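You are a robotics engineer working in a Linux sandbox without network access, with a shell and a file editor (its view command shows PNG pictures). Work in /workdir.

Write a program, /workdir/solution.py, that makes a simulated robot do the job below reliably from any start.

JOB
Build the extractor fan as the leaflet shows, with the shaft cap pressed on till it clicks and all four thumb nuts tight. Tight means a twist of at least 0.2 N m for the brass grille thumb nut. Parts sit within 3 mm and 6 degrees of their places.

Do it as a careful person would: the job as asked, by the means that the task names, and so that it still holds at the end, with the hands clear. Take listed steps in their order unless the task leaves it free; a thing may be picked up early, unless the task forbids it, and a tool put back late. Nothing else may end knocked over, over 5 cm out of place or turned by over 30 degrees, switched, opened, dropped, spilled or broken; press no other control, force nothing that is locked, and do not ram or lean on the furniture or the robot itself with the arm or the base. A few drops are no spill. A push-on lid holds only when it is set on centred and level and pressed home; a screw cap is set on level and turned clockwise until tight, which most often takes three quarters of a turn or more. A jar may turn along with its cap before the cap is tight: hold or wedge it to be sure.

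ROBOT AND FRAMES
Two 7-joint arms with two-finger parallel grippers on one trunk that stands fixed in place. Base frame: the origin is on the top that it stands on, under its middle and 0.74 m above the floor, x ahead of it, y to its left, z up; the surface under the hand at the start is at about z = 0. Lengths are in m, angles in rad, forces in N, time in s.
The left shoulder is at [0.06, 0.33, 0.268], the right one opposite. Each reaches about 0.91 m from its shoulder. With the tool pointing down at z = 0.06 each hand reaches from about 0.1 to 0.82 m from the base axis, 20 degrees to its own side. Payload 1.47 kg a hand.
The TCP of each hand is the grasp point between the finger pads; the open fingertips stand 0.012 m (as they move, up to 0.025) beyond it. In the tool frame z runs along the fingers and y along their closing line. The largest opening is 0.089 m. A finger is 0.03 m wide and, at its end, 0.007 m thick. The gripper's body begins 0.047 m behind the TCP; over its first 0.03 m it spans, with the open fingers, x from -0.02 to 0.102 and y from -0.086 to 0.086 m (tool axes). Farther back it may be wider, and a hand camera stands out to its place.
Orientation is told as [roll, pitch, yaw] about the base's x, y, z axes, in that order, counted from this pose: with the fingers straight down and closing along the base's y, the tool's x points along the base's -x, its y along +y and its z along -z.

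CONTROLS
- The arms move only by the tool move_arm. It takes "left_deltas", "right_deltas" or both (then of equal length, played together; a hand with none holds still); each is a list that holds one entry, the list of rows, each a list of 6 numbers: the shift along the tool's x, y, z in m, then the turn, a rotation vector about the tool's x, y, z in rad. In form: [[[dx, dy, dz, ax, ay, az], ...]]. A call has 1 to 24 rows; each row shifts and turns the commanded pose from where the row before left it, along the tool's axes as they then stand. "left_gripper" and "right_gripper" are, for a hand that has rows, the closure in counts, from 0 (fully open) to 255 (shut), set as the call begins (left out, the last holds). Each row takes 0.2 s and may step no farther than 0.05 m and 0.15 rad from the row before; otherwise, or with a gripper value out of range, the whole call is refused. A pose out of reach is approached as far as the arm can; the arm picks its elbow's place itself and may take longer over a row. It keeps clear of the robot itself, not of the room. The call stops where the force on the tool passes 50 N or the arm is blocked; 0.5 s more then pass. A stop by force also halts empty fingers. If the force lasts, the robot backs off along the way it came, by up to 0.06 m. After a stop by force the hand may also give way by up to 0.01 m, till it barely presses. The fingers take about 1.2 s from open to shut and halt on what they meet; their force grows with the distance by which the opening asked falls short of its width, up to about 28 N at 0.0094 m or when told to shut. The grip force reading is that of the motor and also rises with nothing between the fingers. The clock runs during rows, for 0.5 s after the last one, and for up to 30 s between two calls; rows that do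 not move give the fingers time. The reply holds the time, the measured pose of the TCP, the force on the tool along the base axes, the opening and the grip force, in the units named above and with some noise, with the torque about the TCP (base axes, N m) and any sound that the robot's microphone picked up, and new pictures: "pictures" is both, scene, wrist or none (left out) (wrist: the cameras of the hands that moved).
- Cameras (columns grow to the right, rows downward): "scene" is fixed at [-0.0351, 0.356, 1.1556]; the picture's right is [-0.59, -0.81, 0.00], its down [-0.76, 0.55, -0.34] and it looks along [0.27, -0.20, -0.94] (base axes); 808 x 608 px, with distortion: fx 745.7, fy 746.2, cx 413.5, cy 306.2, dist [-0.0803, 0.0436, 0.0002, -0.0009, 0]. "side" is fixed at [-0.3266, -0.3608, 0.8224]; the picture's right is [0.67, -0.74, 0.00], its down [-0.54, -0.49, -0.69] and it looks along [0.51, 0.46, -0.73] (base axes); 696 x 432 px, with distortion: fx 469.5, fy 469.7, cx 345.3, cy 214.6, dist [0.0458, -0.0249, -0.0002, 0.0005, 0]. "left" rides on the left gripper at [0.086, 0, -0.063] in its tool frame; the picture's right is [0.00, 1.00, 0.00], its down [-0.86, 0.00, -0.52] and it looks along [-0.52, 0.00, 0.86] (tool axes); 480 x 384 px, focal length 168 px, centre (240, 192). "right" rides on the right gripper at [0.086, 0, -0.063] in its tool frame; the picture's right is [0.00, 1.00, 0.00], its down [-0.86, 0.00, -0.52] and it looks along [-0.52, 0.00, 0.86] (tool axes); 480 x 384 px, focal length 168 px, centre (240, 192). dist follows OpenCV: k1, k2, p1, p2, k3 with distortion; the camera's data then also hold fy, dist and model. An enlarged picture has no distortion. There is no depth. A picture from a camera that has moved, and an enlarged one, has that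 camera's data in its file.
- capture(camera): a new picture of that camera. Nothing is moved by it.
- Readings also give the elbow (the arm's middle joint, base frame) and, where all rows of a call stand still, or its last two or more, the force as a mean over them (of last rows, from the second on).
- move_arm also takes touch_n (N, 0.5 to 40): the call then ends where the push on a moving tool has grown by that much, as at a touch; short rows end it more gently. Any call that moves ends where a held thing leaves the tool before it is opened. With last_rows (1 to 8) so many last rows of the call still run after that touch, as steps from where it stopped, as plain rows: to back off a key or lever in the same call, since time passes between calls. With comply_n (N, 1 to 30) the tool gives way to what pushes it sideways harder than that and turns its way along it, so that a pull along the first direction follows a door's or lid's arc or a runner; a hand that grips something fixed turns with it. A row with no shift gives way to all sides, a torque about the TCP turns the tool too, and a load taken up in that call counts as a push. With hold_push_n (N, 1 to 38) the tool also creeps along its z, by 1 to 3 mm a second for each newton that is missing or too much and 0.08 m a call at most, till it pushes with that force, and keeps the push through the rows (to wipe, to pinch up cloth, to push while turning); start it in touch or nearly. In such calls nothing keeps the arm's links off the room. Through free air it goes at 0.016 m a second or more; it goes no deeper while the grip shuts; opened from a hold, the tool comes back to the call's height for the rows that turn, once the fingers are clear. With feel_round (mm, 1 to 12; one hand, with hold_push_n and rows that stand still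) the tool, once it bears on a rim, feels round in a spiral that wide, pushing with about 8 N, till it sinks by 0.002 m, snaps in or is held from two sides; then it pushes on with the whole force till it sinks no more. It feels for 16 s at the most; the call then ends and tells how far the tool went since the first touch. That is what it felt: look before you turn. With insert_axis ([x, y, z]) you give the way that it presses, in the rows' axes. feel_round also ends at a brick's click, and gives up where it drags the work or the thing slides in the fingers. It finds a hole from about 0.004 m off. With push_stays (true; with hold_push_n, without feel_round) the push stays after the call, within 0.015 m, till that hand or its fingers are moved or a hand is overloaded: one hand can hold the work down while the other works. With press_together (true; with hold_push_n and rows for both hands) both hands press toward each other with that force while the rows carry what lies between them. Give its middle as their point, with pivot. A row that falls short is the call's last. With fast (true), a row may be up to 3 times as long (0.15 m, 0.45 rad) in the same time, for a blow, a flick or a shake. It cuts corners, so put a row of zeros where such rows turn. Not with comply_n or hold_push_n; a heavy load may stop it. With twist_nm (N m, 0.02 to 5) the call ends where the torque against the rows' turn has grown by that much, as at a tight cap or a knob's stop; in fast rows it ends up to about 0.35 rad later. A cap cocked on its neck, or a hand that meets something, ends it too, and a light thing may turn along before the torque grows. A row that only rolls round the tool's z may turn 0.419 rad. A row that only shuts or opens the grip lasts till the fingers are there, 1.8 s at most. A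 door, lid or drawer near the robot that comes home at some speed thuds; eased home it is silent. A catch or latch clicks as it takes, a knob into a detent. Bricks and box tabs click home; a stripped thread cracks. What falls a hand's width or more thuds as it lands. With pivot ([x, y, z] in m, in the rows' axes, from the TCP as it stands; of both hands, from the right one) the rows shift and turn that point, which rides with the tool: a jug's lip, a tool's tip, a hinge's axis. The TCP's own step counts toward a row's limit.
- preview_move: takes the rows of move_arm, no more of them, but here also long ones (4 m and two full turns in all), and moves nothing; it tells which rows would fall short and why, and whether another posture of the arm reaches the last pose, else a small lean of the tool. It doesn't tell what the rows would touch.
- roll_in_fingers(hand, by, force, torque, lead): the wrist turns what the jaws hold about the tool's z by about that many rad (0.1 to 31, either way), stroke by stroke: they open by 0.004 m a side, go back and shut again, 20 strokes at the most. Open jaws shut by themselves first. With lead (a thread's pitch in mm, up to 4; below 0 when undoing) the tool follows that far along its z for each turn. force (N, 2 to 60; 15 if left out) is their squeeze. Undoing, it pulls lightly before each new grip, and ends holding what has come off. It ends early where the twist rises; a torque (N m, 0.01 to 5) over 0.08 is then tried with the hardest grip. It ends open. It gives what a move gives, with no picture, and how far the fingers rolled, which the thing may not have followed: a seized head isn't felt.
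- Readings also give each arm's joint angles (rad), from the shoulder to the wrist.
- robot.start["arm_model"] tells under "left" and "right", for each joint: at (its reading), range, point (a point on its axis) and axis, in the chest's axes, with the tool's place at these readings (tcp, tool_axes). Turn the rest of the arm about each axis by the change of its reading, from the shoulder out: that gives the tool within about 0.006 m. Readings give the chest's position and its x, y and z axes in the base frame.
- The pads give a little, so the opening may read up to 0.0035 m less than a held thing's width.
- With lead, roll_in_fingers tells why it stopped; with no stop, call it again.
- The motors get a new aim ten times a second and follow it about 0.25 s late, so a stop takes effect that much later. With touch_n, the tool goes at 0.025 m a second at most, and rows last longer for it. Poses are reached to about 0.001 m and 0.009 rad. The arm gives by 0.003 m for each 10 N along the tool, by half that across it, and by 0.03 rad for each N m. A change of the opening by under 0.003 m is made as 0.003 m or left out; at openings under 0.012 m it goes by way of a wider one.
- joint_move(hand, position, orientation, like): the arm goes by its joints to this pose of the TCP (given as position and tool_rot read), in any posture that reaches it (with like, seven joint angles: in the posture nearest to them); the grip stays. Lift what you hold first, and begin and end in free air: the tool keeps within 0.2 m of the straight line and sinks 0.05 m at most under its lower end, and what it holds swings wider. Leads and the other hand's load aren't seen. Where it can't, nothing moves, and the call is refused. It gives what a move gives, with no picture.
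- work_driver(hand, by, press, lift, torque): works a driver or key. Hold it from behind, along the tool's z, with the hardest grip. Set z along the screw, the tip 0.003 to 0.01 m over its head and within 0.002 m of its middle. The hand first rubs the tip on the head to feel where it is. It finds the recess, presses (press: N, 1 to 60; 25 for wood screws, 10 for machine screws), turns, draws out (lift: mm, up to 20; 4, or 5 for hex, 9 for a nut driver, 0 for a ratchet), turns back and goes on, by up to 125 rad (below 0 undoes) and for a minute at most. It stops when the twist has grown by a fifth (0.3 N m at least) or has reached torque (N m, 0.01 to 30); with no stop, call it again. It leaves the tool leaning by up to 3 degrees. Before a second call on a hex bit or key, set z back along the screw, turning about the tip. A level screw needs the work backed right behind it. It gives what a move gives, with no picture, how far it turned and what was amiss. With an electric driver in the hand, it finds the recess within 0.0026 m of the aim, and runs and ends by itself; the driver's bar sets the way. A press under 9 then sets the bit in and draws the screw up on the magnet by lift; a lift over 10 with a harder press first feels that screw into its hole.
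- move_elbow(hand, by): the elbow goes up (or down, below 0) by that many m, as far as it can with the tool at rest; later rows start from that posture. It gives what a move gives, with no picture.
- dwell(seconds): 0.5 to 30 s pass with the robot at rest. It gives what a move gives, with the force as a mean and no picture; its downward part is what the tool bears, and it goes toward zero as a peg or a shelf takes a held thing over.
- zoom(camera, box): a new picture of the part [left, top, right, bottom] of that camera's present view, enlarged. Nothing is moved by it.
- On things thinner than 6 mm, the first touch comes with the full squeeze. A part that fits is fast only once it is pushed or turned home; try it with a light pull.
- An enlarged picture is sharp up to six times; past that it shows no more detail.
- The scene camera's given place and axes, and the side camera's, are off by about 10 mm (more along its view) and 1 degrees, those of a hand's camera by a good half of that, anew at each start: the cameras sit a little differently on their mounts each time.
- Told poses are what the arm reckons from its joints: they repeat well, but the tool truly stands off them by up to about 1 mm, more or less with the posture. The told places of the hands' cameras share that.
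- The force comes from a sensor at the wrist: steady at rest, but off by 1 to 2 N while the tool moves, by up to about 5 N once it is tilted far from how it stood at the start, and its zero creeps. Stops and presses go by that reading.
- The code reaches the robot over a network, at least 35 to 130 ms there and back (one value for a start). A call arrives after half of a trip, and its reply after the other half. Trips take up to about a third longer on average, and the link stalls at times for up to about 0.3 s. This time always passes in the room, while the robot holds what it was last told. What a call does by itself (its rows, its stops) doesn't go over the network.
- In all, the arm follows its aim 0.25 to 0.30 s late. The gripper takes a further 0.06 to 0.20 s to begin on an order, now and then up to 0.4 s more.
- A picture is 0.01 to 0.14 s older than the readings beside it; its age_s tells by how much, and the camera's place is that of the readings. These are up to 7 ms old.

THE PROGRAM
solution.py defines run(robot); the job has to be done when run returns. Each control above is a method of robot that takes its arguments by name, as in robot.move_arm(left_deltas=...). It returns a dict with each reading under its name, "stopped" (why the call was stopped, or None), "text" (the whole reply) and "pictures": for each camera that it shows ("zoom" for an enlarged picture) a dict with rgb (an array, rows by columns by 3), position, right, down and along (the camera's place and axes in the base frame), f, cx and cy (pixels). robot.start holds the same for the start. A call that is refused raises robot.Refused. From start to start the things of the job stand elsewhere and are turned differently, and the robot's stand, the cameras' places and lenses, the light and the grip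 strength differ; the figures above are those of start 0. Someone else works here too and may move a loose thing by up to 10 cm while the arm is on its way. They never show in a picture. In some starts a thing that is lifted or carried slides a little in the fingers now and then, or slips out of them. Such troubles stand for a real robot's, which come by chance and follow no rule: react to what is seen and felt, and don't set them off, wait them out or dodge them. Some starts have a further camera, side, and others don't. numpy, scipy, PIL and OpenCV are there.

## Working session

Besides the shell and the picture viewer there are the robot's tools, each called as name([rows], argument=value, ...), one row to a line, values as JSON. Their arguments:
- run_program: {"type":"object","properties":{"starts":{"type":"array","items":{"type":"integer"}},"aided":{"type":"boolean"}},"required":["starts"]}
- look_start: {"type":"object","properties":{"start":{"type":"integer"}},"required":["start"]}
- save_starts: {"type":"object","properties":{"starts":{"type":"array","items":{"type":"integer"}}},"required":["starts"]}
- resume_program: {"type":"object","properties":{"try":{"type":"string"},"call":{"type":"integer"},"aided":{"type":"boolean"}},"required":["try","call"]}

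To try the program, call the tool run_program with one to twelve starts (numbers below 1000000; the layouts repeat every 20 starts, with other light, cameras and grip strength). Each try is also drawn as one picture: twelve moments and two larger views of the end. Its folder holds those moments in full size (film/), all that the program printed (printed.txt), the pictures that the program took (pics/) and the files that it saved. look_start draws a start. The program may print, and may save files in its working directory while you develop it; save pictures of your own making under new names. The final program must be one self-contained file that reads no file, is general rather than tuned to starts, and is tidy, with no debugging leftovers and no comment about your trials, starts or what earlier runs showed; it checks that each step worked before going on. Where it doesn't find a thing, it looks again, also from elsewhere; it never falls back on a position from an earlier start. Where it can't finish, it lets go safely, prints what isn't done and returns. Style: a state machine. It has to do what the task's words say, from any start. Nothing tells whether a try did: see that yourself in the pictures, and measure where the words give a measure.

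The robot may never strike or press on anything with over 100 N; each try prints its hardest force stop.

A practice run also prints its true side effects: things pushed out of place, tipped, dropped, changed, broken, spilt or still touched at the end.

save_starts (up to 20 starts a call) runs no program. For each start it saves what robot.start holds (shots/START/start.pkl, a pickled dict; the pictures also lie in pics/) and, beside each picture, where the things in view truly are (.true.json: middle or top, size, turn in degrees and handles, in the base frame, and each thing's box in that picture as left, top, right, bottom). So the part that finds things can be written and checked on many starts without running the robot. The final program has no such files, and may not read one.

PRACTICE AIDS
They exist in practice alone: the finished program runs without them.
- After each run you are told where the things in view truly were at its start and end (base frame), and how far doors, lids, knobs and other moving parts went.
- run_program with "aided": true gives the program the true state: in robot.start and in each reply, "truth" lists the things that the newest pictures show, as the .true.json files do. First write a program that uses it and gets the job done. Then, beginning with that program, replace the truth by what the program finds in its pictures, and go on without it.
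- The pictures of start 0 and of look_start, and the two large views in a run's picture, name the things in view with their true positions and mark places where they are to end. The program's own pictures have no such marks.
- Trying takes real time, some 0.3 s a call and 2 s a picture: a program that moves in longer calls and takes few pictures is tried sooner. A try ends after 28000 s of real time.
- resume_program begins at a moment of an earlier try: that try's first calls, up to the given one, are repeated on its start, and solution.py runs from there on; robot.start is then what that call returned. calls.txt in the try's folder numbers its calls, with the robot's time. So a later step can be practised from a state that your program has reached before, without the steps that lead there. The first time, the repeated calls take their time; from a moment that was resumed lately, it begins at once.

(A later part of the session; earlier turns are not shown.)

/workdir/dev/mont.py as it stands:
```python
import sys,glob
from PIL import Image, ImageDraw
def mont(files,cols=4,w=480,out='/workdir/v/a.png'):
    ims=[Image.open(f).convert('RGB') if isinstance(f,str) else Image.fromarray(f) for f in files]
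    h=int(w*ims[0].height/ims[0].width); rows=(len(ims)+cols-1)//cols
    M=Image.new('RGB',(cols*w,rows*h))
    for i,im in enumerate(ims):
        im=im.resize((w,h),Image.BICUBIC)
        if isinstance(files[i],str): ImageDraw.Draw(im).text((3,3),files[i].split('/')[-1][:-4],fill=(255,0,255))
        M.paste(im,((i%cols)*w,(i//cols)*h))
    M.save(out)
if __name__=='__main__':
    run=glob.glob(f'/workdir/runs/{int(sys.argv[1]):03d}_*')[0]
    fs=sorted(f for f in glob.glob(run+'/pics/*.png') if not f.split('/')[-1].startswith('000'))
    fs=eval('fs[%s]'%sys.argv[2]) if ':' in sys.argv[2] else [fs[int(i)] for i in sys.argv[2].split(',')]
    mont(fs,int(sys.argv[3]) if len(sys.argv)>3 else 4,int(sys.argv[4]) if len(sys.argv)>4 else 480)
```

```bash
cd /workdir && cat src/50_job.py; cat dev/hook.py dev/drive.py dev/st.sh dev/lg.sh
```

```text
# ---------------------------------------------------------------- the job

State = enum.Enum("State", "SET_UP NEXT_PART FIND APPROACH GRIP SET_DOWN FIT CHECK PRESS SCREW "
                           "RECOVER WITHDRAW DONE")

PRESS_FORCE = 41
TWIST_STEP = 0.08
STEPS_PER_PART = 90
SETBACKS_PER_PART = 7


def is_tight(torques):
    """Whether a nut has twice borne well over 0.2 N m; less will do if the grip gives no more."""
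    enough = np.interp(len(torques), (20, 50), (0.29, 0.24))
    return torques[-1] > enough and sum(torque > enough - 0.02 for torque in torques) > 1


class Job(Planner):
    """The state machine. Each state is a method of that name, which gives the next state."""

    def __init__(self, robot):
        super().__init__(robot)
        self.kind = None            # the kind of part whose turn it is
        self.arm = self.arms[0]     # the arm that works on it
        self.pick = None            # how it, or a part in its way, is to be taken
        self.placed = None          # the part, once it is on the fan
        self.fastened = False       # whether it is pressed home or tight
        self.to_turn = 0.0          # how far a nut is still expected to run freely
        self.last_seen = None
        self.steps = self.setbacks = 0

    def run(self):
        state = State.SET_UP
        while state is not State.DONE:
            self.steps += 1
            if self.steps > STEPS_PER_PART:
                state = State.WITHDRAW
            try:
                state = getattr(self, state.name.lower())()
            except (Setback, self.robot.Refused) as trouble:
                print(f"{state.name}: {trouble}")
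                self.setbacks += 1
                if state is State.WITHDRAW:
                    state = State.DONE
                else:
                    state = State.RECOVER if self.setbacks <= SETBACKS_PER_PART else State.WITHDRAW
        left = [f"{kind.name} x{self.bench.unfitted(kind)}" for kind in LEAFLET_ORDER
                if self.bench.unfitted(kind)]
        print("Not fitted: " + ", ".join(left) if left else "The fan is built.")

    # ---- states

    def set_up(self):
        bench = self.bench
        self.locate_frame()
        for arm in self.arms:
            self.calibrate(arm)
        self.last_seen = bench.frame.p
        self.search(lambda: all(map(bench.all_found, LEAFLET_ORDER)), self.last_seen)
        bench.fixtures += [Thing(PEG, sleeve.pose) for sleeve in bench.lying(SLEEVE)
                           if sleeve.pose.tilt < 0.1]
        return State.NEXT_PART

    def next_part(self):
        self.kind = next(filter(self.bench.unfitted, LEAFLET_ORDER), None)
        self.placed, self.fastened, self.failed, self.refusals = None, False, [], []
        self.steps = self.setbacks = 0
        return State.FIND if self.kind else State.WITHDRAW

    def find(self):
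        bench, kind = self.bench, self.kind
        self.search(lambda: bench.all_found(kind), self.last_seen, kind, 3)
        if not self.search(lambda: bench.lying(kind), self.last_seen, kind, 30):
            bench.phantoms.clear()
            raise Setback(f"no {kind.name} is to be seen")
        parts = bench.lying(kind)
        for part in parts:
            if self.miss(part) is not None:
                return self.judge(part)
        self.arm, self.pick = self.active, None
        pick = self.set_out(self.picks(parts)) or self.set_out(self.picks(bench.neighbours(parts), True))
        if not pick:
            for part in parts:
                bench.forget(part)
            raise Setback(f"there is no way to take the {kind.name}")
        self.pick = pick
        return State.APPROACH

    def approach(self):
        def there(plan):
            return (plan.arm is arm and norm(plan.tools[0].p - here.p) < 0.025
                    and here.turn_to(plan.tools[0]) < 0.35)

        arm, thing = self.pick.arm, self.pick.thing
        self.arm, self.last_seen, here = arm, thing.middle, arm.tool
        self.scan(arm)
        thing = thing in self.bench.loose and self.refit(arm, thing)
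        self.pick = thing and self.set_out(self.picks([thing], thing.kind is not self.kind), there)
        if not self.pick:
            return State.FIND
        return State.GRIP if there(self.pick) else State.APPROACH

    def grip(self):
        arm, (hover, planned, *way_up), _, _, thing, load, direct = self.pick
        kind = thing.kind
        self.failed.append(planned)
        arm.move(hover)
        arm.move(backed(planned, 0.025), touch_n=5)
        fit = fit_edges([self.close_up(arm, thing)], thing,
                        leeway((0.0015, 0.0015, 0.0005), (0.015, 0.015, 0.03)), 0.002)
        if fit.score < kind.score - 0.12:
            arm.move(hover)
            return State.APPROACH
        tool = fit.thing.pose @ thing.pose.inv() @ planned
        if arm.touch(tool) > 0.0025:
            raise Setback(f"the fingers met something on their way to the {kind.name}")
        if arm.stopped:
            arm.nudge(Z * 0.001)
        arm.grip(kind.squeeze)
        if abs(arm.opening - kind.width) > 0.004:
            if sum(norm(pose.p - planned.p) < 0.015 for pose in self.failed) > 1:
                self.bench.phantoms.append(thing)
                self.bench.forget(thing)
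            raise Setback(f"the fingers did not close on the {kind.name}")
        self.bench.forget(thing)
        arm.load = load.at(load.pose.shifted(arm.tool.into(tool.p) * (1, 0, 1)))
        for pose in way_up:
            arm.move(tool.shifted(pose.p - planned.p))
        self.look_in_hand()
        self.failed.pop()
        return State.FIT if direct else State.SET_DOWN

    def set_down(self):
        arm = self.arm
        plan = self.set_out(self.set_downs(arm, arm.load))
        if not plan:
            raise Setback(f"there is no way to put the {arm.load.kind.name} down")
        down = plan.tools[1]
        arm.move(down.shifted(Z * 0.03))
        arm.touch(down, 3)
        part = arm.held
        self.let_go(plan.opening)
        self.bench.note(part)
        self.last_seen = part.middle
        return State.FIND

    def fit(self):
        arm, kind = self.arm, self.kind
        plan = self.set_out(self.fittings(arm, arm.load))
        if not plan:
            return State.SET_DOWN
        self.look_in_hand()
        survey = self.survey(arm)
        self.locate_fan([survey])
        snaps = arm.snaps
        for attempt in range(3):
            if not self.well_held():
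                raise Setback(f"the {kind.name} has slid in the fingers")
            arm.move(self.aim(CARRY if attempt == 0 else kind.entry + 0.015))
            if attempt == 0 and kind.entry + 0.03 < CARRY:
                arm.move(self.aim(kind.entry + 0.015))
            self.locate_fan([survey, self.look_in_hand()])
            arm.move(self.aim(kind.entry + 0.008))
            if self.insert():
                self.placed, self.fastened = arm.held, arm.snaps > snaps
                self.to_turn = 2 * np.pi * NUT.short / LEAD
                self.let_go(plan.opening)
                return State.CHECK
            arm.move(arm.tool.shifted(Z * 0.015))
        raise Setback(f"the {kind.name} does not go on")

    def check(self):
        bench, kind = self.bench, self.kind
        spin = (bench.frame.inv() @ self.placed.pose).yaw
        heights = [0] if self.fastened or kind is GROMMET else np.arange(0, kind.short + 0.005, 0.006)
        arm, used = self.active, []
        for _ in range(3):
            guesses = [kind.at(bench.frame @ upright(bench.seat(kind) + Z * z, spin)) for z in heights]
            point = guesses[-1].middle
            if used or norm(flat(arm.tool.p - point)) > 0.05:
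                arm = self.visit(point, 0.13, used)
            if not arm:
                break
            used.append(arm.tool)
            part = self.see_on_fan(arm, guesses)
            if part:
                return self.judge(part)
        if self.fastened:
            return self.judge(kind.at(bench.frame @ upright(bench.seat(kind), spin)))
        self.placed, self.last_seen = None, bench.frame.p
        raise Setback(f"the {kind.name} is not in its place")

    def press(self):
        part, kind = self.placed, self.kind
        height = part.shape.points[:, 2].max()
        plan = self.come_over(part.pose.p + Z * height, 0.011 if kind is IMPELLER else 0.0)
        arm, top, snaps = self.arm, plan.tools[1], plan.arm.snaps
        home = self.bench.frame.p[2] + kind.seat + height + fingertip(plan.opening)
        arm.move(top.shifted(Z * 0.012))
        arm.touch(Pose(flat(top.p) + Z * (home - 0.002), top.R), 3)
        reached = arm.push(home - 0.004, PRESS_FORCE, home + 0.0015 if kind is IMPELLER else 0)
        self.fastened = arm.snaps > snaps or abs(reached - home) < 0.002
        arm.rise(CLEAR)
        arm.grip(0.04)
        return State.CHECK

    def screw(self):
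        nut = self.placed
        level = self.bench.frame.p[2] + NUT.seat + 0.0055
        plan = self.come_over(flat(nut.pose.p) + Z * level, NUT_OPENING)
        arm, place = self.arm, plan.tools[1].p
        if arm.touch(plan.tools[1]) > 0.002:
            raise Setback("the fingers met something on their way to the nut")
        idle, torques = [arm.torque[2]], []
        while not self.fastened and len(idle) < 40 and self.to_turn > -25 and len(torques) < 70:
            back = len(self.sweep(arm, arm.posture, -1, nut)) * ROLL_STEP
            arm.roll(-max(back - 0.2 * (len(idle) % 3), 0), NUT_OPENING, place)
            if arm.stopped and LOST not in arm.stopped:
                raise Setback(f"the {arm.hand} hand was stopped: {arm.stopped}")
            idle.append(arm.torque[2])
            ahead = len(self.sweep(arm, arm.posture, 1, nut)) * ROLL_STEP
            ahead -= self.run_down(ahead, place)
            for _ in range(min(int(ahead / TWIST_STEP), 16) if arm.stopped else 0):
                torques.append(arm.twist(TWIST_STEP) - np.mean(idle[-4:]))
                self.fastened = is_tight(torques)
                if self.fastened or len(torques) > 5 and max(np.abs(torques[-6:])) < 0.07:
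                    break
        self.let_go(NUT_OPENING)
        if not self.fastened:
            raise Setback("the nut does not get tight")
        return State.CHECK

    def recover(self):
        arm = self.arm = self.arm if self.arm.load else self.active
        lost, self.last_seen = LOST in arm.stopped, arm.tool.p
        if arm.load:
            seen = self.sees_load(arm)
            if not seen:
                arm.grip(0)
            if arm.opening > 0.005:
                arm.rise(max(CLEAR, arm.tool.p[2] + MAT_TOP + CARRY - arm.held.foot))
                go_on = seen and lost and self.pick and self.pick.direct
                return State.FIT if go_on else State.SET_DOWN
        self.let_go(min(max(arm.opening + 0.008, 0.03), FULL_OPENING))
        if not self.kind:
            return State.SET_UP
        return State.CHECK if self.placed else State.FIND

    def withdraw(self):
        arm = self.arm
        if arm.load:
            try:
                self.set_down()
            except (Setback, self.robot.Refused):
                arm.touch(arm.tool.shifted(-Z * arm.held.foot), 3)
                self.let_go(arm.opening + 0.012)
        for arm in (self.active, self.other(self.active)):
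            arm.rise(CLEAR + 0.03)
            if least_gap(arm.bulk(), self.bench.fan(), 0.15) < 0.15:
                self.park(arm, self.bench.fan())
        return State.DONE

    # ---- steps that the states share

    def come_over(self, point, opening):
        """Brings a hand over the placed part, ready to lower its fingertips to a point."""
        plan = self.set_out(self.descents(self.placed, point, opening))
        if not plan:
            raise Setback(f"there is no way to get at the {self.kind.name}")
        self.arm = plan.arm
        return plan

    def let_go(self, opening):
        self.arm.grip(opening)
        self.arm.load = None
        self.arm.rise(CLEAR)

    def sees_load(self, arm):
        """Updates how a part sits in the fingers; gives the view, or None if it does not show."""
        view = self.close_up(arm, arm.held)
        fit = fit_held(view, arm.held, arm.tool)
        if fit:
            arm.load = fit.thing.at(arm.tool.inv() @ fit.thing.pose)
            view.covers.append(fit.thing)
        return fit and view

    def look_in_hand(self):
        view = self.sees_load(self.arm)
        if not view:
            raise Setback(f"the {self.arm.load.kind.name} does not show between the fingers")
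        return view

    def well_held(self):
        """Whether the held part still sits straight and deep enough in the fingers to be fitted."""
        load, kind = self.arm.load, self.kind
        x, _, z = load.pose.out(Z * kind.pinch)
        return (angle(load.pose.axis, -Z) < STRAIGHT + 0.15 and abs(x) < 0.015
                and -0.003 < fingertip(kind.width) - z < kind.pinch + 0.003)

    def aim(self, height):
        """The tool's pose, near its present one, that holds the part upright over its seat."""
        held, sides = self.bench.frame.inv() @ self.arm.held.pose, self.kind.sides
        spin = held.turned(tipping(held.axis, Z)).yaw
        if sides:
            spin -= wrap(spin, 2 * np.pi / sides)
        return self.over_seat(self.arm.load, spin, height)

    def insert(self):
        """Lowers the held part to where it is let go; tells whether it has gone on."""
        arm, kind = self.arm, self.kind
        end = kind.seat + kind.short - 0.001
        self.lower(max(kind.entry - 0.008, end))
        self.look_in_hand()
        if self.bench.frame.into(arm.held.pose.p)[2] > kind.entry - 0.003:
            return False
        if kind.entry - 0.012 > end:
            self.lower(end)
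        return True

    def lower(self, height):
        """Lowers the held part to a height above the frame, pushing on where it catches."""
        arm = self.arm
        floor = arm.tool.p[2] + height - self.bench.frame.into(arm.held.pose.p)[2]
        for _ in range(4):
            if arm.touch(Pose(flat(arm.tool.p) + Z * floor, arm.tool.R)) < 0.002:
                break
            touched = arm.tool.p[2]
            reached = arm.push(max(floor, touched - 0.008), 17 if self.kind in PRESS_FITS else 10)
            if reached > touched - 0.007:
                break

    def run_down(self, stroke, place):
        """Grips the nut and turns it by a stroke, or till it resists; gives the angle turned."""
        arm, turned = self.arm, 0.0
        arm.stopped = ""
        for step, most in ((0.41, self.to_turn - 4), (0.15, 3.3)):
            by = min(stroke - turned, most)
            if by > 0.1 and not arm.stopped:
                sunk = (turned + by) * LEAD / (2 * np.pi)
                turned += arm.roll(by, 0.0, place - Z * sunk, step, twist_nm=0.1)
                if abs(arm.opening - NUT.width) > 0.004:
                    raise Setback("the fingers did not close on the nut")
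        self.to_turn -= turned
        return turned

    def miss(self, part):
        """How far above its seat a part is, if it is otherwise in place; else None."""
        kind, pose = part.kind, self.bench.frame.inv() @ part.pose
        off = pose.p - self.bench.seat(kind)
        spin = wrap(pose.yaw, 2 * np.pi / kind.sides) if kind.sides else 0
        highest = kind.entry - kind.seat if kind in (*PRESS_FITS, NUT) else 0.003
        fits = norm(off[:2]) < 0.003 and max(pose.tilt, abs(spin)) < 0.1 and -0.004 < off[2] < highest
        return off[2] if fits else None

    def judge(self, part):
        """Decides what a part on the fan still needs, and books it if it needs nothing."""
        bench, kind, high = self.bench, part.kind, self.miss(part)
        bench.note(part)
        if high is None:
            self.placed, self.fastened = None, False
            print(f"CHECK: the {kind.name} sits askew")
            return State.FIND
        self.placed = part
        if kind in (*PRESS_FITS, NUT) and (not self.fastened or high > 0.003):
            self.fastened = False
            return State.SCREW if kind is NUT else State.PRESS
        bench.book(part)
        return State.NEXT_PART


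def run(robot):
    Job(robot).run()
# ---- dev hook: records calls of chosen functions for offline replay, and logs to a file
import pickle, time, sys, io, traceback
np.set_printoptions(precision=4,suppress=True,linewidth=200)
_G=globals(); _T0=time.time(); _LOG=open('log.txt','w'); _REC=open('rec.pkl','wb')
def L(*a): _LOG.write(' '.join(map(str,(f'{time.time()-_T0:5.0f}',*a)))+'\n'); _LOG.flush()
class _P(pickle.Pickler):
    def persistent_id(s,o):
        if isinstance(o,(Shape,Kind)):
            for k,v in _G.items():
                if v is o: return ('g',k)
                if isinstance(v,Kind) and v.shape is o: return ('s',k)
        if isinstance(o,View):
            d={k:v for k,v in o.__dict__.items() if k not in('rgb','tone')}
            d['gains']=(cv2.GaussianBlur(o.rgb.astype('f4'),(0,0),0.8).sum((0,1))/o.tone.sum((0,1)))**-1
            return ('v',cv2.imencode('.jpg',o.rgb,[cv2.IMWRITE_JPEG_QUALITY,97,cv2.IMWRITE_JPEG_SAMPLING_FACTOR,cv2.IMWRITE_JPEG_SAMPLING_FACTOR_444])[1],d)
        if isinstance(o,tuple) and hasattr(o,'_fields'): return ('n',type(o).__name__,tuple(o))
        if isinstance(o,(Shape,Thing,Pose,Cylinder,Box,Dome,Mouth,Balls)):
            return ('o',type(o).__name__,{k:v for k,v in o.__dict__.items() if not(k=='points' and isinstance(o,Thing))})
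def rec(*o): _P(_REC).dump(o); _REC.flush()
def short(o):
    if isinstance(o,Thing): return f'{o.kind.name if o.kind else "thing"}{o.pose.p.round(4)} t{o.pose.tilt:.2f} y{o.pose.yaw:.2f}'
    if isinstance(o,Fit): return f'{short(o.thing)} s{o.score:.2f}'
    if isinstance(o,Kind): return o.name
    if isinstance(o,Arm): return o.hand
    if isinstance(o,Pose): return f'P{o.p.round(4)}'
    if isinstance(o,View): return 'v'
    if isinstance(o,(list,tuple)) and len(o)<5: return '('+', '.join(map(short,o))+')'
    if isinstance(o,(float,np.floating)): return f'{o:.4f}'
    return str(o)[:60].replace('\n',' ')
def spy(owner,name,keep=False):
    f=_G[name] if owner is None else getattr(owner,name)
    def g(*a,**k):
        r=f(*a,**k); b=a if owner is None or owner is Arm else a[1:]
        L(' ',name,*map(short,b),'->',short(r))
        if keep: rec(name,b,r)
        return r
    _G.__setitem__(name,g) if owner is None else setattr(owner,name,g)
spy(None,'fit_held',True)
_rc=recognise
def recognise(v,k,seed):
    r=_rc(v,k,seed); who=sys._getframe(1).f_code.co_name
    if r or who=='refit': L('  recognise',k.name,seed,short(r),vs(r.thing) if r else '')
    if r or who=='refit' or k.colour not in('black','cream'): rec('recognise',(v,k,seed),r)
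    return r
for _n in ('see_on_fan','refit'): spy(Scout,_n)
for _n in ('push','touch','roll','twist'): spy(Arm,_n)
_TRUTH=[[]]; _NOW=[0]; _N=[0]
_NAMES={'flap':'flap','motor':'motor','impeller':'impeller','grille':'fan grille','grommet':'grommet','sleeve':'sleeve','cap':'cap','nut':'nut'}
def vs(t):
    T=[x for x in _TRUTH[0] if _NAMES[t.kind.name] in x['name']]
    if not T: return 'no truth'
    x=min(T,key=lambda x:norm(t.middle-x['centre']))
    return f"err{((t.middle-x['centre'])*1000).round(1)} tilt {np.degrees(t.pose.tilt):.0f}/{x['tilt']}"
class _Robot:
    def __init__(s,r): s.r=r; s.start=r.start; s.Refused=r.Refused
    def __getattr__(s,n):
        f=getattr(s.r,n)
        def g(**k):
            _N[0]+=1
            try: r=f(**k)
            except s.Refused as e: L('    REFUSED',n,str(e)[:200],{a:b for a,b in k.items() if 'deltas' not in a}); raise
            _NOW[0]=r.get('time',_NOW[0])
            if r.get('pictures') and 'truth' in r: _TRUTH[0]=r['truth']
            if n in('move_arm','joint_move'):
                h=k.get('hand') or ('left' if 'left_deltas' in k else 'right')
                extra=[l[:110] for l in r['text'].split('\n') if not l.startswith(('left_','right_','chest','time','head','left joints allow','right joints allow'))]
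                L(f'    #{_N[0]} {_NOW[0]}',n[:2],h[0],r[h+'_position'],r[h+'_tool_rot'],'F',r[h+'_wrist_force'],'T',r[h+'_torque'][2],'w',r[h+'_width'],'q',np.round(r[h+'_joint angles'],1).tolist() if n[0]=='j' else '',*extra)
            return r
        return g
_fe=fit_edges; _KEEP=[None]
def fit_edges(views,guess,free,reach):
    r=_fe(views,guess,free,reach); who=sys._getframe(1).f_code.co_name
    if who=='<genexpr>': who=sys._getframe(2).f_code.co_name
    if who in('grip','locate_fan','see_on_fan'):
        L('  fit',who,short(r),'moved',((r.thing.middle-guess.middle)*1000).round(1),vs(r.thing) if guess.kind else ''); rec(who,(views,guess,free,reach),r)
    return r
class Job(Job):
    def sees_load(self,arm):
        old=arm.load.pose; r=super().sees_load(arm); new=arm.load.pose
        L('  in hand',bool(r),((new.p-old.p)*1000).round(1),np.degrees(turn_of(new.R@old.R.T)).round(1),vs(arm.held)); return r
def _wrap(n):
    f=getattr(Job,n)
    def g(self):
        L(f'== {n} {self.kind and self.kind.name} t={_NOW[0]} call={_N[0]}')
        try: r=f(self)
        except Exception as e: L('!! ',repr(e)); raise
        if n in('find','approach') and self.pick:
            p=self.pick; L('  pick',p.arm.hand,short(p.thing),'pitch',round(angle(p.load.pose.axis,-Z),2),'pinch',(p.load.pose.out(Z*p.thing.kind.pinch)*1000).round(1),p.direct)
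        if n=='next_part': rec('state',self.bench.frame,self.bench.loose,self.bench.fitted,self.bench.fixtures[5:],[(a.mount,a.gains) for a in self.arms])
        return r
    setattr(Job,n,g)
for _s in State:
    if _s is not State.DONE: _wrap(_s.name.lower())
_print=print
def print(*a): L('PRINT',*a); _print(f'[{_NOW[0]:.0f}]',*[str(x)[:110] for x in a])
def run(robot):
    try: Job(_Robot(robot)).run()
    except Exception: L(traceback.format_exc()); _print(traceback.format_exc()[-700:])
    _print('real',round(time.time()-_T0),'sim',_NOW[0])
#!/bin/bash
# st.sh RUN [FROM TO]: states in short
awk -v a=${2:-0} -v b=${3:-99999} '$1+0>=a && $1+0<=b { if ($2=="==") { if ($3=="next_part") printf "\n"; else {k=($4!=last)?$4":":""; last=$4; printf "%s%s@%s ", k, substr($3,1,4), $1} } else if ($2=="PRINT") {printf "[%s] ", substr($0,index($0,"PRINT")+6,50)} }' /workdir/runs/$1/log.txt | cut -c1-${4:-420}; echo
#!/bin/bash
# lg.sh RUN FROM TO : log lines between two real times, compacted
awk -v a=$2 -v b=$3 '$1+0>=a && $1+0<=b' /workdir/runs/$1/log.txt | sed 's/head pan, tilt: \[[^]]*\]//; s/, / /g; s/  */ /g; s/stopped in row \([0-9]*\) ([a-z]* hand): the/STOP\1/; s/ q *$//; s/\b0\.\([0-9]\)/.\1/g' | cut -c1-${4:-190}
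```

```bash
cd /workdir && ls runs | tail -8; ls runs/020* | head -20; for d in runs/020*/ ; do echo $d; done
```

```text
019_start42
019_start43
020_start40
020_start41
020_start42
020_start44
020_start48
020_start49
runs/020_start40:
calls.txt
film
film.png
log.txt
pics
printed.txt
rec.pkl
solution.py

runs/020_start41:
calls.txt
film
film.png
log.txt
pics
printed.txt
rec.pkl
solution.py

runs/020_start40/
runs/020_start41/
runs/020_start42/
runs/020_start44/
runs/020_start48/
runs/020_start49/
```

```bash
cd /workdir && dev/st.sh 020_start40 0 99999 2500; dev/lg.sh 020_start40 880 1010 170 | head -70
```

```text
None:set_@0 
flap:find@316 appr@319 grip@324 fit@334 chec@369 
grommet:find@370 appr@375 grip@380 fit@390 chec@482 
find@484 appr@486 grip@491 fit@502 chec@524 
find@525 appr@527 grip@538 fit@550 chec@574 
find@575 appr@578 grip@580 fit@593 [FIT: the grommet has left the fingers] reco@605 fit@613 chec@633 
motor:find@634 appr@638 grip@643 fit@656 chec@677 
impeller:find@678 appr@683 grip@685 fit@696 chec@781 pres@783 chec@903 
cap:find@904 appr@913 grip@916 [GRIP: the fingers did not close on the cap] reco@923 find@925 appr@929 grip@932 [GRIP: the fingers did not close on the cap] reco@938 find@941 [FIND: no cap is to be seen] reco@1522 find@1523 appr@1610 grip@1612 fit@1623 chec@1700 
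sleeve:find@1701 appr@1704 grip@1707 fit@1721 chec@1792 
find@1793 appr@1795 grip@1799 fit@1812 chec@2083 
find@2085 appr@2087 grip@2091 fit@2105 chec@2131 
find@2133 appr@2137 grip@2140 fit@2152 chec@2284 
grille:find@2285 appr@2289 grip@2291 fit@2305 chec@2322 
nut:find@2323 appr@2326 grip@2328 fit@2342 chec@2363 scre@2364 chec@2790 
find@2791 appr@2794 grip@2797 fit@2809 chec@2825 scre@2826 chec@3130 
find@3131 appr@3139 grip@3141 fit@3150 chec@3166 scre@3166 chec@3502 
find@3503 appr@3516 grip@3520 fit@3528 [FIT: the nut does not go on] reco@3651 set_@3653 find@3661 appr@3662 grip@3663 fit@3674 [FIT: the nut does not go on] reco@3800 set_@3802 find@3811 appr@3812 grip@3814 fit@3825 [FIT: the nut does not go on] reco@3946 set_@3948 find@3963 appr@3964 grip@3965 fit@3976 [FIT: the nut does not go on] reco@4103 set_@4105 find@4116 appr@4117 grip@4119 fit@4127 [FIT: the nut does not go on] reco@4251 set_@4252 find@4263 appr@4264 grip@4266 fit@4277 [FIT: the nut does not go on] reco@4403 set_@4405 find@4412 appr@4413 grip@4414 fit@4424 [FIT: the nut does not go on] reco@4534 set_@4536 find@4545 appr@4546 grip@4547 fit@4559 [FIT: the nut does not go on] with@4666 set_@4666 [Not fitted: nut x1] 

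 886 #422 465.0 mo l [.2799 .2105 .1379] [-.009 .007 1.571] F [-2.6 2.9 29.1] T .0 w .0112
 893 #423 466.2 mo l [.2798 .2106 .1379] [-.011 .009 1.571] F [-3.0 .9 30.4] T .0 w .0116
 899 #424 467.4 mo l [.279 .2099 .1382] [-.002 .002 1.571] F [-.3 .0 .9] T .0 w .0109
 899 push left .1340 41 .1395 -> .1379
 902 #425 468.5 mo l [.2795 .2102 .2158] [-.002 .002 1.571] F [-.4 -.1 .5] T .0 w .0109
 903 #426 469.9 mo l [.2795 .2101 .2157] [-.002 .002 1.571] F [-.4 -.2 .5] T .0 w .0399
 903 == check impeller t=469.9 call=426
 903 fit see_on_fan impeller[.2799 .2092 .0873] t0.01 y-.03 s0.87 moved [ 1. -1. .4] err[-.1 -.9 .4] tilt 0/0
 904 fit locate_fan thing[.2802 .2095 .0089] t0.00 y-.03 s0.88 moved [ .5 -.4 -.1] 
 904 fit locate_fan motor[.2797 .2098 .0449] t0.00 y1.54 s0.65 moved [ .3 -.1 0. ] err[ .7 -.1 -1.2] tilt 0/0
 904 see_on_fan left (impeller[.279 .2103 .0869] t0.00 y-.03) -> impeller[.2799 .2092 .0873] t0.01 y-.03
 904 == next_part impeller t=469.9 call=428
 904 == find cap t=469.9 call=428
 909 #429 472.7 mo l [.2795 .2101 .2156] [-.002 .002 1.571] F [-.2 .2 .4] T .0 w .03
 911 #430 474.9 jo r [.4584 -.1861 .4778] [-.089 -.014 1.721] F [.0 -.1 .0] T .0 w .0888 q [.3 -.1 .1 1.5 .0 1.7 1.8]
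 913 #431 477.7 jo l [.1917 -.2928 .1288] [-.002 .0 1.571] F [-.5 -.2 .6] T .0 w .03 q [1.4 .7 -.0 1.4 -.0 1.1 -.2]
 913 pick left cap[ .1924 -.2929 0. ] t0.00 y0.00 pitch .0 pinch [ 0. 0. 22.] True
 913 == approach cap t=477.7 call=431
 915 recognise cap [ .1925 -.2892 0. ] cap[ .1934 -.2891 -.0012] t0.00 y0.00 s0.95 err[ .3 .9 -1.7] tilt 0/0
 915 refit left cap[ .1924 -.2929 0. ] t0.00 y0.00 -> cap[ .1933 -.2897 0. ] t0.00 y0.00
 916 pick left cap[ .1933 -.2897 0. ] t0.00 y0.00 pitch .0 pinch [ 0. 0. 22.] True
 916 == grip cap t=477.7 call=433
 918 #434 480.1 mo l [.1943 -.2897 .1292] [-.002 .002 1.571] F [-.3 -.5 .4] T .0 w .03
 920 #435 483.6 mo l [.1932 -.2887 .054] [.003 -.007 1.571] F [-.3 -.2 .3] T .01 w .03
 921 fit grip cap[ .1931 -.2893 -.0002] t0.01 y0.00 s0.90 moved [-.1 .5 -.2] err[ .2 .8 -.7] tilt 1/0
 922 #437 484.8 mo l [.1932 -.2892 .0512] [.004 -.005 1.571] F [-.2 -.3 .2] T .01 w .03 q left hand out of reach approached as far as the arm can: row 2 (row 2: the arm w
 922 touch left P[ .1933 -.289 .0288] -> .0000
 923 #438 486.2 mo l [.1929 -.2893 .0512] [.01 -.002 1.571] F [-.1 .1 .6] T .01 w .0
 923 !! Setback('the fingers did not close on the cap')
 923 PRINT GRIP: the fingers did not close on the cap
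 923 == recover cap t=486.2 call=438
 924 #439 487.6 mo l [.1929 -.2893 .0511] [.01 -.002 1.571] F [.0 .1 .3] T .01 w .03
 925 #440 489.9 mo l [.1918 -.2895 .2151] [.007 .001 1.571] F [-.3 -.2 .5] T .0 w .03
 925 == find cap t=489.9 call=440
 928 #441 492.2 jo r [.3833 -.0573 .4779] [-.089 -.017 2.081] F [.0 .2 -.1] T -.02 w .0888 q [.7 -.2 .0 1.5 .0 1.7 1.8]
 929 #442 494.4 jo l [.1932 -.2898 .1291] [-.002 .0 2.094] F [-.3 -.2 .1] T .01 w .03 q [1.4 .7 -.0 1.4 .0 1.1 .3]
 929 pick left cap[ .1933 -.2897 0. ] t0.00 y0.00 pitch .0 pinch [ 0. 0. 22.] True
 929 == approach cap t=494.4 call=442
 931 refit left cap[ .1933 -.2897 0. ] t0.00 y0.00 -> cap[ .1928 -.2894 -0. ] t0.00 y-.00
 932 pick left cap[ .1928 -.2894 -0. ] t0.00 y-.00 pitch .0 pinch [ 0. 0. 22.] True
 932 == grip cap t=494.4 call=444
 933 #445 496.3 mo l [.1932 -.2898 .129] [-.002 .0 2.094] F [-.3 -.1 .3] T .01 w .03
 935 #446 499.9 mo l [.193 -.2888 .0546] [.007 .0 2.094] F [-.2 -.3 .3] T .01 w .03
 936 fit grip cap[ .1926 -.2894 -.0004] t0.01 y-.00 s0.89 moved [-.3 0. -.4] err[-.5 .7 -.9] tilt 1/0
 937 #448 500.8 mo l [.1926 -.2889 .0536] [.007 .0 2.094] F [-.3 -.4 .2] T .01 w .03 q left hand out of reach approached as far as the arm can: row 1 (row 1: the arm woul
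 937 touch left P[ .1924 -.2892 .0286] -> .0000
 938 #449 502.0 mo l [.1926 -.2889 .0536] [.007 .0 2.094] F [-.2 -.2 .3] T .02 w .0
 938 !! Setback('the fingers did not close on the cap')
 938 PRINT GRIP: the fingers did not close on the cap
 938 == recover cap t=502.0 call=449
 939 #450 503.4 mo l [.1926 -.2889 .0536] [.007 .0 2.094] F [-.6 -.4 .4] T .02 w .03
 940 #451 505.0 mo l [.1918 -.2894 .2006] [.007 .0 2.094] F [-.6 -.2 .4] T .01 w .03 q left hand out of reach approached as far as the arm can: row 5 (row 5: the arm woul
 940 #452 505.8 mo l [.1916 -.2889 .2008] [.007 .0 2.094] F [-.4 -.4 .5] T .0 w .03 q left hand out of reach approached as far as the arm can: row 1 (row 1: the arm would
 941 #453 506.6 mo l [.1916 -.2889 .2007] [.007 .0 2.094] F [-.4 -.5 .5] T .0 w .03 q left hand out of reach approached as far as the arm can: row 1 (row 1: the arm would
 941 == find cap t=506.6 call=453
 943 #454 509.5 jo l [.2036 -.1944 .2386] [.005 .401 1.574] F [-.1 .8 .3] T .02 w .03 q [1.2 .0 .1 2.1 .2 .6 -.4]
 945 recognise cap [ .1931 -.2906 .0045] cap[ .1927 -.29 -.0004] t0.02 y0.00 s0.95 err[-.3 .1 -.9] tilt 1/0
 948 #458 512.6 jo r [.4837 -.3324 .4779] [-.089 -.017 1.379] F [.2 .1 -.3] T -.01 w .0888 q [-.0 -.1 .0 1.5 .0 1.7 1.8]
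 949 #459 514.1 jo l [.2273 -.1165 .2584] [-.001 .002 2.096] F [-.5 -.7 .2] T .01 w .03 q [1.1 .0 .1 1.9 -.0 1.2 .2]
 953 recognise cap [ .1898 -.2895 .0045] cap[ .1906 -.2897 -.0007] t0.00 y0.00 s0.96 err[-2.3 .3 -1.2] tilt 0/0
 956 #462 518.8 jo l [.4578 .4747 .477] [.012 .089 -2.621] F [-.3 -.2 .6] T .01 w .03 q [-.3 -.2 -.0 1.5 -.0 1.7 .2]
 957 #463 521.4 jo r [.3277 -.1153 .2601] [-.002 -.003 2.093] F [.2 .1 -.3] T -.01 w .0888 q [-.2 -.6 .7 2.4 .4 1.3 1.4]
 961 recognise cap [ .191 -.2944 .0045] cap[ .192 -.2929 -.0008] t0.01 y0.00 s0.96 err[-1. -2.9 -1.3] tilt 0/0
 964 #466 525.0 jo r [.253 -.2074 .2398] [.0 .398 1.045] F [.2 .4 -.5] T -.02 w .0888 q [-.2 -.7 .7 2.5 .2 1.6 2.4]
 966 recognise cap [ .1918 -.291 .0045] cap[ .192 -.2907 .0003] t0.02 y0.00 s0.93 err[-.8 -.7 -.2] tilt 1/0
 968 #469 527.8 jo r [.3276 -.141 .2592] [.002 .0 1.573] F [.2 .0 -.3] T -.02 w .0888 q [-.3 -.7 .7 2.4 .4 1.3 1.8]
 971 recognise cap [ .1898 -.2935 .0045] cap[ .1926 -.2923 .0004] t0.00 y0.00 s0.96 err[-.4 -2.3 -.1] tilt 0/0
 973 #472 530.7 jo r [.3027 -.0909 .2591] [.004 -.002 1.043] F [-.1 -.1 -.5] T -.01 w .0888 q [-.1 -.6 .7 2.4 .4 1.3 2.5]
 978 #475 533.5 jo r [.3526 -.0909 .2589] [.002 .0 2.096] F [-.3 .2 -.3] T -.02 w .0888 q [.7 -.3 .0 2.3 .0 1.2 1.7]
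 980 recognise cap [ .1903 -.2933 .0045] cap[ .1925 -.2932 -.0008] t0.01 y0.00 s0.95 err[-.6 -3.2 -1.3] tilt 1/0
```

```bash
cd /workdir && grep -h "out of reach" runs/020_start40/calls.txt | head -5 | cut -c1-600; grep -h "out of reach" runs/0*/log.txt | sed 's/.*out of reach/oor/' | cut -c1-200 | sort | uniq -c | sort -rn | head; dev/lg.sh 020_start40 3500 3660 150 | head -60
```

```text
      9 oor, approached as far as the arm can: row 12 (row 12: the arm would meet the other arm; s
      2 oor, approached as far as the arm can: row 1 (row 1: the arm would meet the other arm; shor
      1 oor, approached as far as the arm can: row 5 (row 5: the arm would meet the other arm; shor
      1 oor, approached as far as the arm can: row 5 (row 5: the arm would meet the other arm; sho
      1 oor, approached as far as the arm can: row 4 (row 4: the arm would meet the other arm; shor
      1 oor, approached as far as the arm can: row 2 (row 2: the arm would meet the robot's body; s
      1 oor, approached as far as the arm can: row 1 (row 1: the arm would meet the robot's body; s
 3502 #996 1478.2 mo r [.2235 .2689 .1665] [.002 .005 -3.079] F [.4 .4 -.8] T -.01 w .034
 3502 #997 1479.3 mo r [.2235 .2694 .2165] [.002 .005 -3.079] F [.5 .6 -.4] T -.02 w .034
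 3502 == check nut t=1479.3 call=997
 3503 fit see_on_fan nut[.2231 .2684 .1381] t0.01 y-.03 s0.91 moved [-.9 -.5 -.7] err[ .2 -.6 .1] tilt 0/0
 3503 fit locate_fan thing[.2792 .2092 .009 ] t0.00 y-.03 s0.71 moved [-1.3 -.2 0. ] 
 3503 see_on_fan right (nut[.224 .2689 .1388] t0.00 y-.03) -> nut[.2231 .2684 .1381] t0.01 y-.03
 3503 == next_part nut t=1479.3 call=999
 3503 == find nut t=1479.3 call=999
 3511 #1000 1486.8 jo r [.4846 -.3291 .477] [-.084 .031 1.923] F [.8 .8 -.6] T -.02 w .034 q [.0 -.1 -.0 1.5 .0 1.7 1.2]
 3513 #1001 1489.5 jo l [.3297 .0762 .2589] [-.002 -.012 2.26] F [-.4 .2 .4] T .01 w .037 q [.8 -.3 -.0 2.3 -.0 1.2 -.1]
 3516 #1002 1493.7 jo l [.1307 .501 .1253] [-.002 .302 .784] F [-.3 .5 .8] T .04 w .037 q [-1.1 -.7 -.0 2.9 -.1 1.2 2.9]
 3516 pick left nut[.1097 .4804 0. ] t0.00 y-.00 pitch .3 pinch [-6. 0. 19.9] True
 3516 == approach nut t=1493.7 call=1002
 3517 refit left nut[.1097 .4804 0. ] t0.00 y-.00 -> nut[.1076 .4775 0. ] t0.00 y-.00
 3520 pick left nut[.1076 .4775 0. ] t0.00 y-.00 pitch .3 pinch [-6. 0. 19.9] True
 3520 == grip nut t=1493.7 call=1004
 3522 #1005 1497.6 mo l [.1282 .4993 .1258] [-.002 .3 .782] F [.2 .4 .4] T .02 w .037
 3524 #1006 1501.2 mo l [.1132 .4823 .0527] [.0 .299 .787] F [.3 .5 .5] T .02 w .037
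 3524 fit grip nut[ .1079 .4773 -.0004] t0.01 y-.00 s0.94 moved [ .3 -.1 -.4] err[ 1. -.7 -.4] tilt 0/0
 3525 #1008 1502.9 mo l [.1082 .4775 .0293] [.0 .3 .787] F [.2 .5 .5] T .02 w .037
 3525 touch left P[.1081 .4776 .0294] -> .0000
 3526 #1009 1504.3 mo l [.1083 .4774 .0294] [.002 .304 .789] F [.3 .3 1.0] T .02 w .0238
 3528 #1010 1505.9 mo l [.1081 .4769 .2104] [.002 .304 .789] F [-.3 .3 -.3] T .03 w .0238
 3528 fit_held v nut[.1079 .4768 .1806] t0.01 y0.00 P[.1081 .4769 .2104] -> nut[.1079 .4761 .1806] t0.01 y0.00 s0.94
 3528 in hand True [ .4 -.4 .1] [-0. .2 -.1] err[ 1. .2 -.4] tilt 0/0
 3528 == fit nut t=1505.9 call=1011
 3536 #1012 1512.7 jo l [.3697 .1825 .2106] [-.002 .296 .755] F [.0 .5 .0] T .03 w .0238 q [.3 -.3 -.0 2.4 .3 1.2 -2.2]
 3537 fit_held v nut[.3697 .1818 .1808] t0.00 y-.03 P[.3697 .1825 .2106] -> nut[.3698 .1814 .181 ] t0.00 y-.03 s0.94
 3537 in hand True [ .2 -.4 -.1] [0. .1 .1] err[ .9 -.5 -0. ] tilt 0/1
 3537 fit locate_fan thing[.2783 .2096 .009 ] t0.00 y-.03 s0.76 moved [-.9 .4 -0. ] 
 3538 #1015 1513.9 mo l [.3344 .1514 .2111] [-.002 .295 .756] F [.0 .4 .2] T .02 w .0238
 3539 fit_held v nut[.3345 .1504 .1815] t0.00 y-.03 P[.3344 .1514 .2111] -> nut[.3346 .1506 .1814] t0.01 y-.04 s0.93
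 3539 in hand True [-.2 .2 0. ] [ .1 -.1 .4] err[ .6 -.4 -.6] tilt 0/1
 3539 fit locate_fan thing[.2786 .2093 .0094] t0.00 y-.03 s0.68 moved [ .3 -.3 .4] 
 3540 #1017 1514.9 mo l [.3346 .1502 .1886] [.007 .295 .759] F [.0 .4 .8] T .03 w .0238
 3543 #1018 1516.3 mo l [.3351 .1494 .1804] [.007 .295 .759] F [.0 .5 .9] T .03 w .0238 q STOP4 force on the tool changed by as much as was asked; the
 3543 touch left P[.3346 .1502 .1732] -> .0073
 3548 #1019 1517.5 mo l [.335 .1495 .1804] [.007 .295 .759] F [.0 .3 .6] T .03 w .0238
 3553 #1020 1518.7 mo l [.3353 .1494 .1803] [.007 .295 .759] F [-1.5 .9 5.0] T .03 w .0238
 3558 #1021 1519.9 mo l [.3352 .1494 .1803] [.003 .293 .757] F [-.2 .9 6.4] T .02 w .0238
 3563 #1022 1521.1 mo l [.3353 .1494 .1803] [.003 .293 .757] F [-1.1 1.4 8.9] T .04 w .0238
 3568 #1023 1522.3 mo l [.3354 .1493 .1803] [.003 .293 .759] F [-2.1 1.3 10.8] T .03 w .0238
 3573 #1024 1523.5 mo l [.3349 .1497 .1804] [.009 .295 .759] F [.1 .9 .8] T .03 w .0238
 3573 push left .1732 10 -> .1803
 3573 fit_held v nut[.3348 .1492 .1506] t0.01 y-.04 P[.3349 .1497 .1804] -> nut[.3345 .1491 .1507] t0.01 y-.04 s0.92
 3573 in hand True [.3 .2 .1] [ 0. -.2 .2] err[ .6 0. -.3] tilt 0/1
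 3575 #1026 1524.4 mo l [.3348 .1492 .1954] [.009 .295 .759] F [-.1 .4 -.2] T .03 w .0238
 3576 #1027 1525.2 mo l [.3356 .1509 .1961] [.002 .303 .756] F [.1 .8 -.1] T .03 w .0238
 3576 fit_held v nut[.3352 .15 .1664] t0.00 y-.04 P[.3356 .1509 .1961] -> nut[.3353 .1497 .1663] t0.01 y-.03 s0.92
 3576 in hand True [ .1 -.2 .1] [-.1 .2 -.4] err[ .4 -.3 -.7] tilt 0/0
 3576 fit locate_fan thing[.2785 .2093 .0089] t0.00 y-.03 s0.66 moved [-.1 -0. -.1] 
 3577 #1029 1526.3 mo l [.3342 .1501 .1882] [.0 .297 .754] F [.2 .6 .4] T .01 w .0238
 3580 #1030 1527.7 mo l [.3349 .1501 .1803] [.0 .297 .756] F [-.3 .5 1.4] T .03 w .0238 q STOP4 force on the tool changed by as much as was asked; the
 3580 touch left P[.3342 .1501 .1727] -> .0076
 3585 #1031 1528.9 mo l [.334 .1498 .1802] [.0 .297 .756] F [-.1 .3 .7] T .02 w .0238
 3590 #1032 1530.1 mo l [.3341 .1498 .1802] [.0 .297 .756] F [-1.8 1.1 5.6] T .03 w .0238
 3595 #1033 1531.3 mo l [.3342 .1497 .1802] [.002 .295 .754] F [-1.5 -.5 6.7] T .03 w .0238
 3600 #1034 1532.5 mo l [.3344 .1498 .1802] [.002 .295 .754] F [-2.4 -.1 9.0] T .02 w .0238
 3605 #1035 1533.7 mo l [.3345 .1497 .1802] [.002 .293 .756] F [-2.2 1.2 10.6] T .03 w .0238
 3611 #1036 1534.9 mo l [.3345 .1498 .1802] [.007 .295 .758] F [-.4 .7 .9] T .03 w .0238
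```

```bash
cd /workdir && cat dev/lib.py | head -90; grep -n "recognise\|in hand\|locate_fan\|see_on_fan" runs/020_start40/log.txt | awk '$2+0>3660' | head -0; dev/lg.sh 020_start40 3660 4700 150 | grep "fit_held\|locate_fan\|in hand\|push" | cut -c1-130 | awk 'NR<40'
```

```text
import glob,sys,os,pickle,json,time
_src=''.join(open(f).read()+'\n\n' for f in sorted(glob.glob('/workdir/src/*.py')))
open('/tmp/_all.py','w').write(_src)
exec(compile(_src,'/tmp/_all.py','exec'))
from PIL import Image
sys.path.insert(0,'/workdir/dev')
from mont import mont
np.set_printoptions(precision=4,suppress=True,linewidth=200)
def draw(v,things,scale=2,text='',gamma=0.7,spacing=5):
    im=cv2.resize(v.rgb,None,fx=scale,fy=scale,interpolation=cv2.INTER_CUBIC)
    im=np.clip(255*(im/255.)**gamma,0,255).astype('u1')
    for t in things:
        for u in v.project(v.outline(t,spacing)[0]):
            cv2.circle(im,tuple(np.round(((u+0.5)*scale-0.5)*8).astype(int).tolist()),10,(255,0,255),-1,cv2.LINE_AA,3)
    if text: cv2.putText(im,text,(5,16*scale),0,0.5*scale,(0,255,255),scale)
    return im
def dimfit(make,x0,steps,reaches=(12,8,6,4,3,2,2,1.5,1.5),free=None,verbose=True):
    """make(x)-> list of (view,thing). reach in px."""
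    from scipy.spatial import cKDTree
    x=np.array(x0,float); free=list(range(len(x))) if free is None else free
    for reach in reaches:
        obs=[]
        for v,t in make(x):
            P,T=v.outline(t)
            if len(P)<4: obs.append(None); continue
            px=v.pixel(t.middle); n,off,w=v.find_edges(P,T,reach*px)
            obs.append((P,n,off/px,w,t.pose.into(P),T@t.pose.R,px,v.camera))
        def res(x):
            out=[]
            for (v,t),o in zip(make(x),obs):
                if o is None: continue
                al=t.shape.edges(t.pose.into(v.camera.p),o[6])
                _,i=cKDTree(np.hstack([al[:,:3],al[:,3:]*0.02])).query(np.hstack([o[4],o[5]*0.02]))
                a=al[i]; P=a[:,:3]+a[:,3:]*((o[4]-a[:,:3])*a[:,3:]).sum(1,keepdims=True)
                P=o[7].out(v.camera.into(t.pose.out(P)))
                out.append(((P-o[0])*o[1]).sum(1)/o[6])
            return np.concatenate(out)
        E=np.eye(len(x))
        J=np.stack([(res(x+E[k]*steps[k])-res(x-E[k]*steps[k]))/(2*steps[k]) for k in free],1)
        off=np.concatenate([o[2] for o in obs if o]); w=np.concatenate([o[3] for o in obs if o]); d=np.zeros(len(free))
        for it in range(6):
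            r=off-J@d; W=w/(1+(r/(reach/3))**2)**(1 if it else 0.3)
            A=J.T@(J*W[:,None])+np.diag(1/(np.array(steps)[free]*20)**2); d=np.linalg.solve(A,J.T@(W*off))
        x[free]+=d
    if verbose: print('rms',np.sqrt((W*r*r).sum()/W.sum()).round(2),'inl',(w*(abs(r)<1)).mean().round(2),len(r))
    return x
def start(s): return pickle.load(open(f'/workdir/shots/{s}/start.pkl','rb'))
def truth(s): return json.load(open(f'/workdir/shots/{s}/pics/000_scene.true.json'))['things']
def frame_xy(s):
    T=[]
    for c in ('scene','side','left','right'):
        f=f'/workdir/shots/{s}/pics/000_{c}.true.json'
        if os.path.exists(f): T+=json.load(open(f))['things']
    sl=np.unique(np.array([t['centre'] for t in T if 'sleeve' in t['name']]),axis=0)
    return np.r_[(sl.min(0)+sl.max(0))[:2]/2+[0.055,0],0]
class _U(pickle.Unpickler):
    def persistent_load(s,p):
        G=globals()
        if p[0]=='g': return G[p[1]]
        if p[0]=='s': return G[p[1]].shape
        if p[0]=='n': return G[p[1]](*p[2])
        if p[0]=='v':
            v=View.__new__(View); v.__dict__.update(p[2]); v.rgb=cv2.imdecode(p[1],1); v.tone=cv2.GaussianBlur((v.rgb*v.gains).astype('f4'),(0,0),0.8); return v
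        o=G[p[1]].__new__(G[p[1]]); o.__dict__.update(p[2]); return o
def records(pattern,name=None):
    for p in sorted(glob.glob(f'/workdir/runs/{pattern}/rec.pkl')):
        f=open(p,'rb')
        while True:
            try: r=_U(f).load()
            except (EOFError,pickle.UnpicklingError): break
            if name is None or r[0]==name: yield (p.split('/')[-2],*r)
 3674 fit_held v nut[.3708 .0443 .1821] t0.01 y-.27 P[.371 .0443 .2106] -> nut[.3712 .0438 .1817] t0.01 y-.27 s0.95
 3674 in hand True [-.1 -.5 .3] [-.1 .3 -0. ] err[ .4 -.2 -.3] tilt 1/1
 3677 fit_held v nut[.3712 .1837 .1812] t0.00 y-.04 P[.3705 .184 .21 ] -> nut[.3714 .1835 .181 ] t0.00 y-.04 s0.95
 3677 in hand True [-0. -.3 .1] [-.1 -0. -0. ] err[ .4 -.5 0. ] tilt 0/0
 3678 fit locate_fan thing[.2788 .2099 .0093] t0.00 y-.05 s0.62 moved [.5 .4 .3] 
 3679 fit_held v nut[.3334 .1486 .1812] t0.00 y-.04 P[.3325 .1491 .2102] -> nut[.3334 .1487 .1813] t0.00 y-.04 s0.95
 3679 in hand True [-.1 0. -.1] [ 0. -0. 0.] err[ .5 -.3 -.7] tilt 0/0
 3679 fit locate_fan thing[.2787 .2098 .0087] t0.00 y-.06 s0.64 moved [-.1 -.2 -.3] 
 3718 push left .1716 10 -> .1797
 3719 fit_held v nut[.3348 .1474 .1509] t0.00 y-.04 P[.3339 .1477 .1798] -> nut[.3342 .1471 .151 ] t0.00 y-.04 s0.94
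 3719 in hand True [ .6 .3 -.1] [ .1 -0. 0. ] err[ .2 .1 -0. ] tilt 0/0
 3722 fit_held v nut[.3327 .1481 .1658] t0.01 y-.04 P[.3327 .1489 .1946] -> nut[.3333 .1483 .1657] t0.01 y-.04 s0.95
 3722 in hand True [-.5 -.3 .1] [-.1 -0. -0. ] err[ .4 .3 -.3] tilt 0/0
 3722 fit locate_fan thing[.2788 .2097 .0091] t0.00 y-.06 s0.63 moved [ .1 -0. .1] 
 3760 push left .1719 10 -> .1794
 3761 fit_held v nut[.3341 .1492 .1506] t0.00 y-.04 P[.3333 .1496 .1795] -> nut[.3339 .149 .1509] t0.01 y-.04 s0.93
 3761 in hand True [ .3 -.1 -.3] [ .1 -.2 -0. ] err[ 1. -.1 -.1] tilt 0/0
 3764 fit_held v nut[.3338 .1482 .1659] t0.01 y-.04 P[.3332 .1489 .1945] -> nut[.3337 .1486 .1656] t0.00 y-.04 s0.96
 3764 in hand True [-.1 .4 .3] [.1 .1 0. ] err[ .7 -.4 -.4] tilt 0/0
 3764 fit locate_fan thing[.2787 .2097 .0087] t0.00 y-.06 s0.64 moved [-.1 -0. -.3] 
 3798 push left .1717 10 -> .1796
 3798 fit_held v nut[.3337 .1477 .1508] t0.00 y-.04 P[.3334 .1482 .1797] -> nut[.3339 .1477 .1511] t0.00 y-.04 s0.93
 3798 in hand True [-.1 -.2 -.3] [-0. -.1 -0. ] err[ 1.1 -.3 .1] tilt 0/0
 3801 fit_held v nut[.3333 .1483 .166 ] t0.00 y-.04 P[.3328 .1488 .1946] -> nut[.3332 .1482 .1659] t0.00 y-.04 s0.95
 3801 in hand True [.2 .1 .2] [ 0. -.1 0. ] err[ .3 .2 -.1] tilt 0/0
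 3825 fit_held v nut[.3689 .0443 .1814] t0.00 y-.26 P[.3693 .0446 .2102] -> nut[.3699 .0437 .1817] t0.00 y-.26 s0.93
 3825 in hand True [-.5 -.9 -.3] [-.3 .2 -0. ] err[ 1. -.3 -.3] tilt 0/0
 3828 fit_held v nut[.371 .1805 .1808] t0.00 y-.06 P[.3703 .1812 .2093] -> nut[.3705 .1807 .1802] t0.00 y-.06 s0.95
 3828 in hand True [.2 .5 .6] [ 0. -.1 0. ] err[ .6 -.4 .2] tilt 0/0
 3828 fit locate_fan thing[.2781 .2099 .0088] t0.00 y-.06 s0.66 moved [-.6 .2 -.2] 
 3831 fit_held v nut[.3323 .1494 .1809] t0.01 y-.06 P[.3319 .1501 .21 ] -> nut[.3326 .1495 .181 ] t0.01 y-.06 s0.96
 3831 in hand True [-.3 -0. -.1] [-.1 -0. 0. ] err[ .6 -.4 -0. ] tilt 0/0
 3831 fit locate_fan thing[.2783 .2099 .0089] t0.00 y-.06 s0.65 moved [ .2 -0. -.1] 
 3870 push left .1720 10 -> .1796
 3871 fit_held v nut[.3339 .1483 .1508] t0.00 y-.06 P[.3333 .1486 .1798] -> nut[.3336 .1479 .1509] t0.01 y-.06 s0.94
 3871 in hand True [ .5 -.1 -.1] [-.1 -.1 -0. ] err[ .6 -.2 -.1] tilt 0/1
 3874 fit_held v nut[.3329 .1476 .1654] t0.00 y-.06 P[.3328 .1485 .1943] -> nut[.3331 .1476 .1655] t0.01 y-.06 s0.95
 3874 in hand True [-.1 -.1 -.1] [-.1 0. -0. ] err[ 1.2 -.4 -.5] tilt 0/0
 3874 fit locate_fan thing[.2787 .2099 .009 ] t0.00 y-.06 s0.65 moved [ .4 -0. -0. ] 
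```

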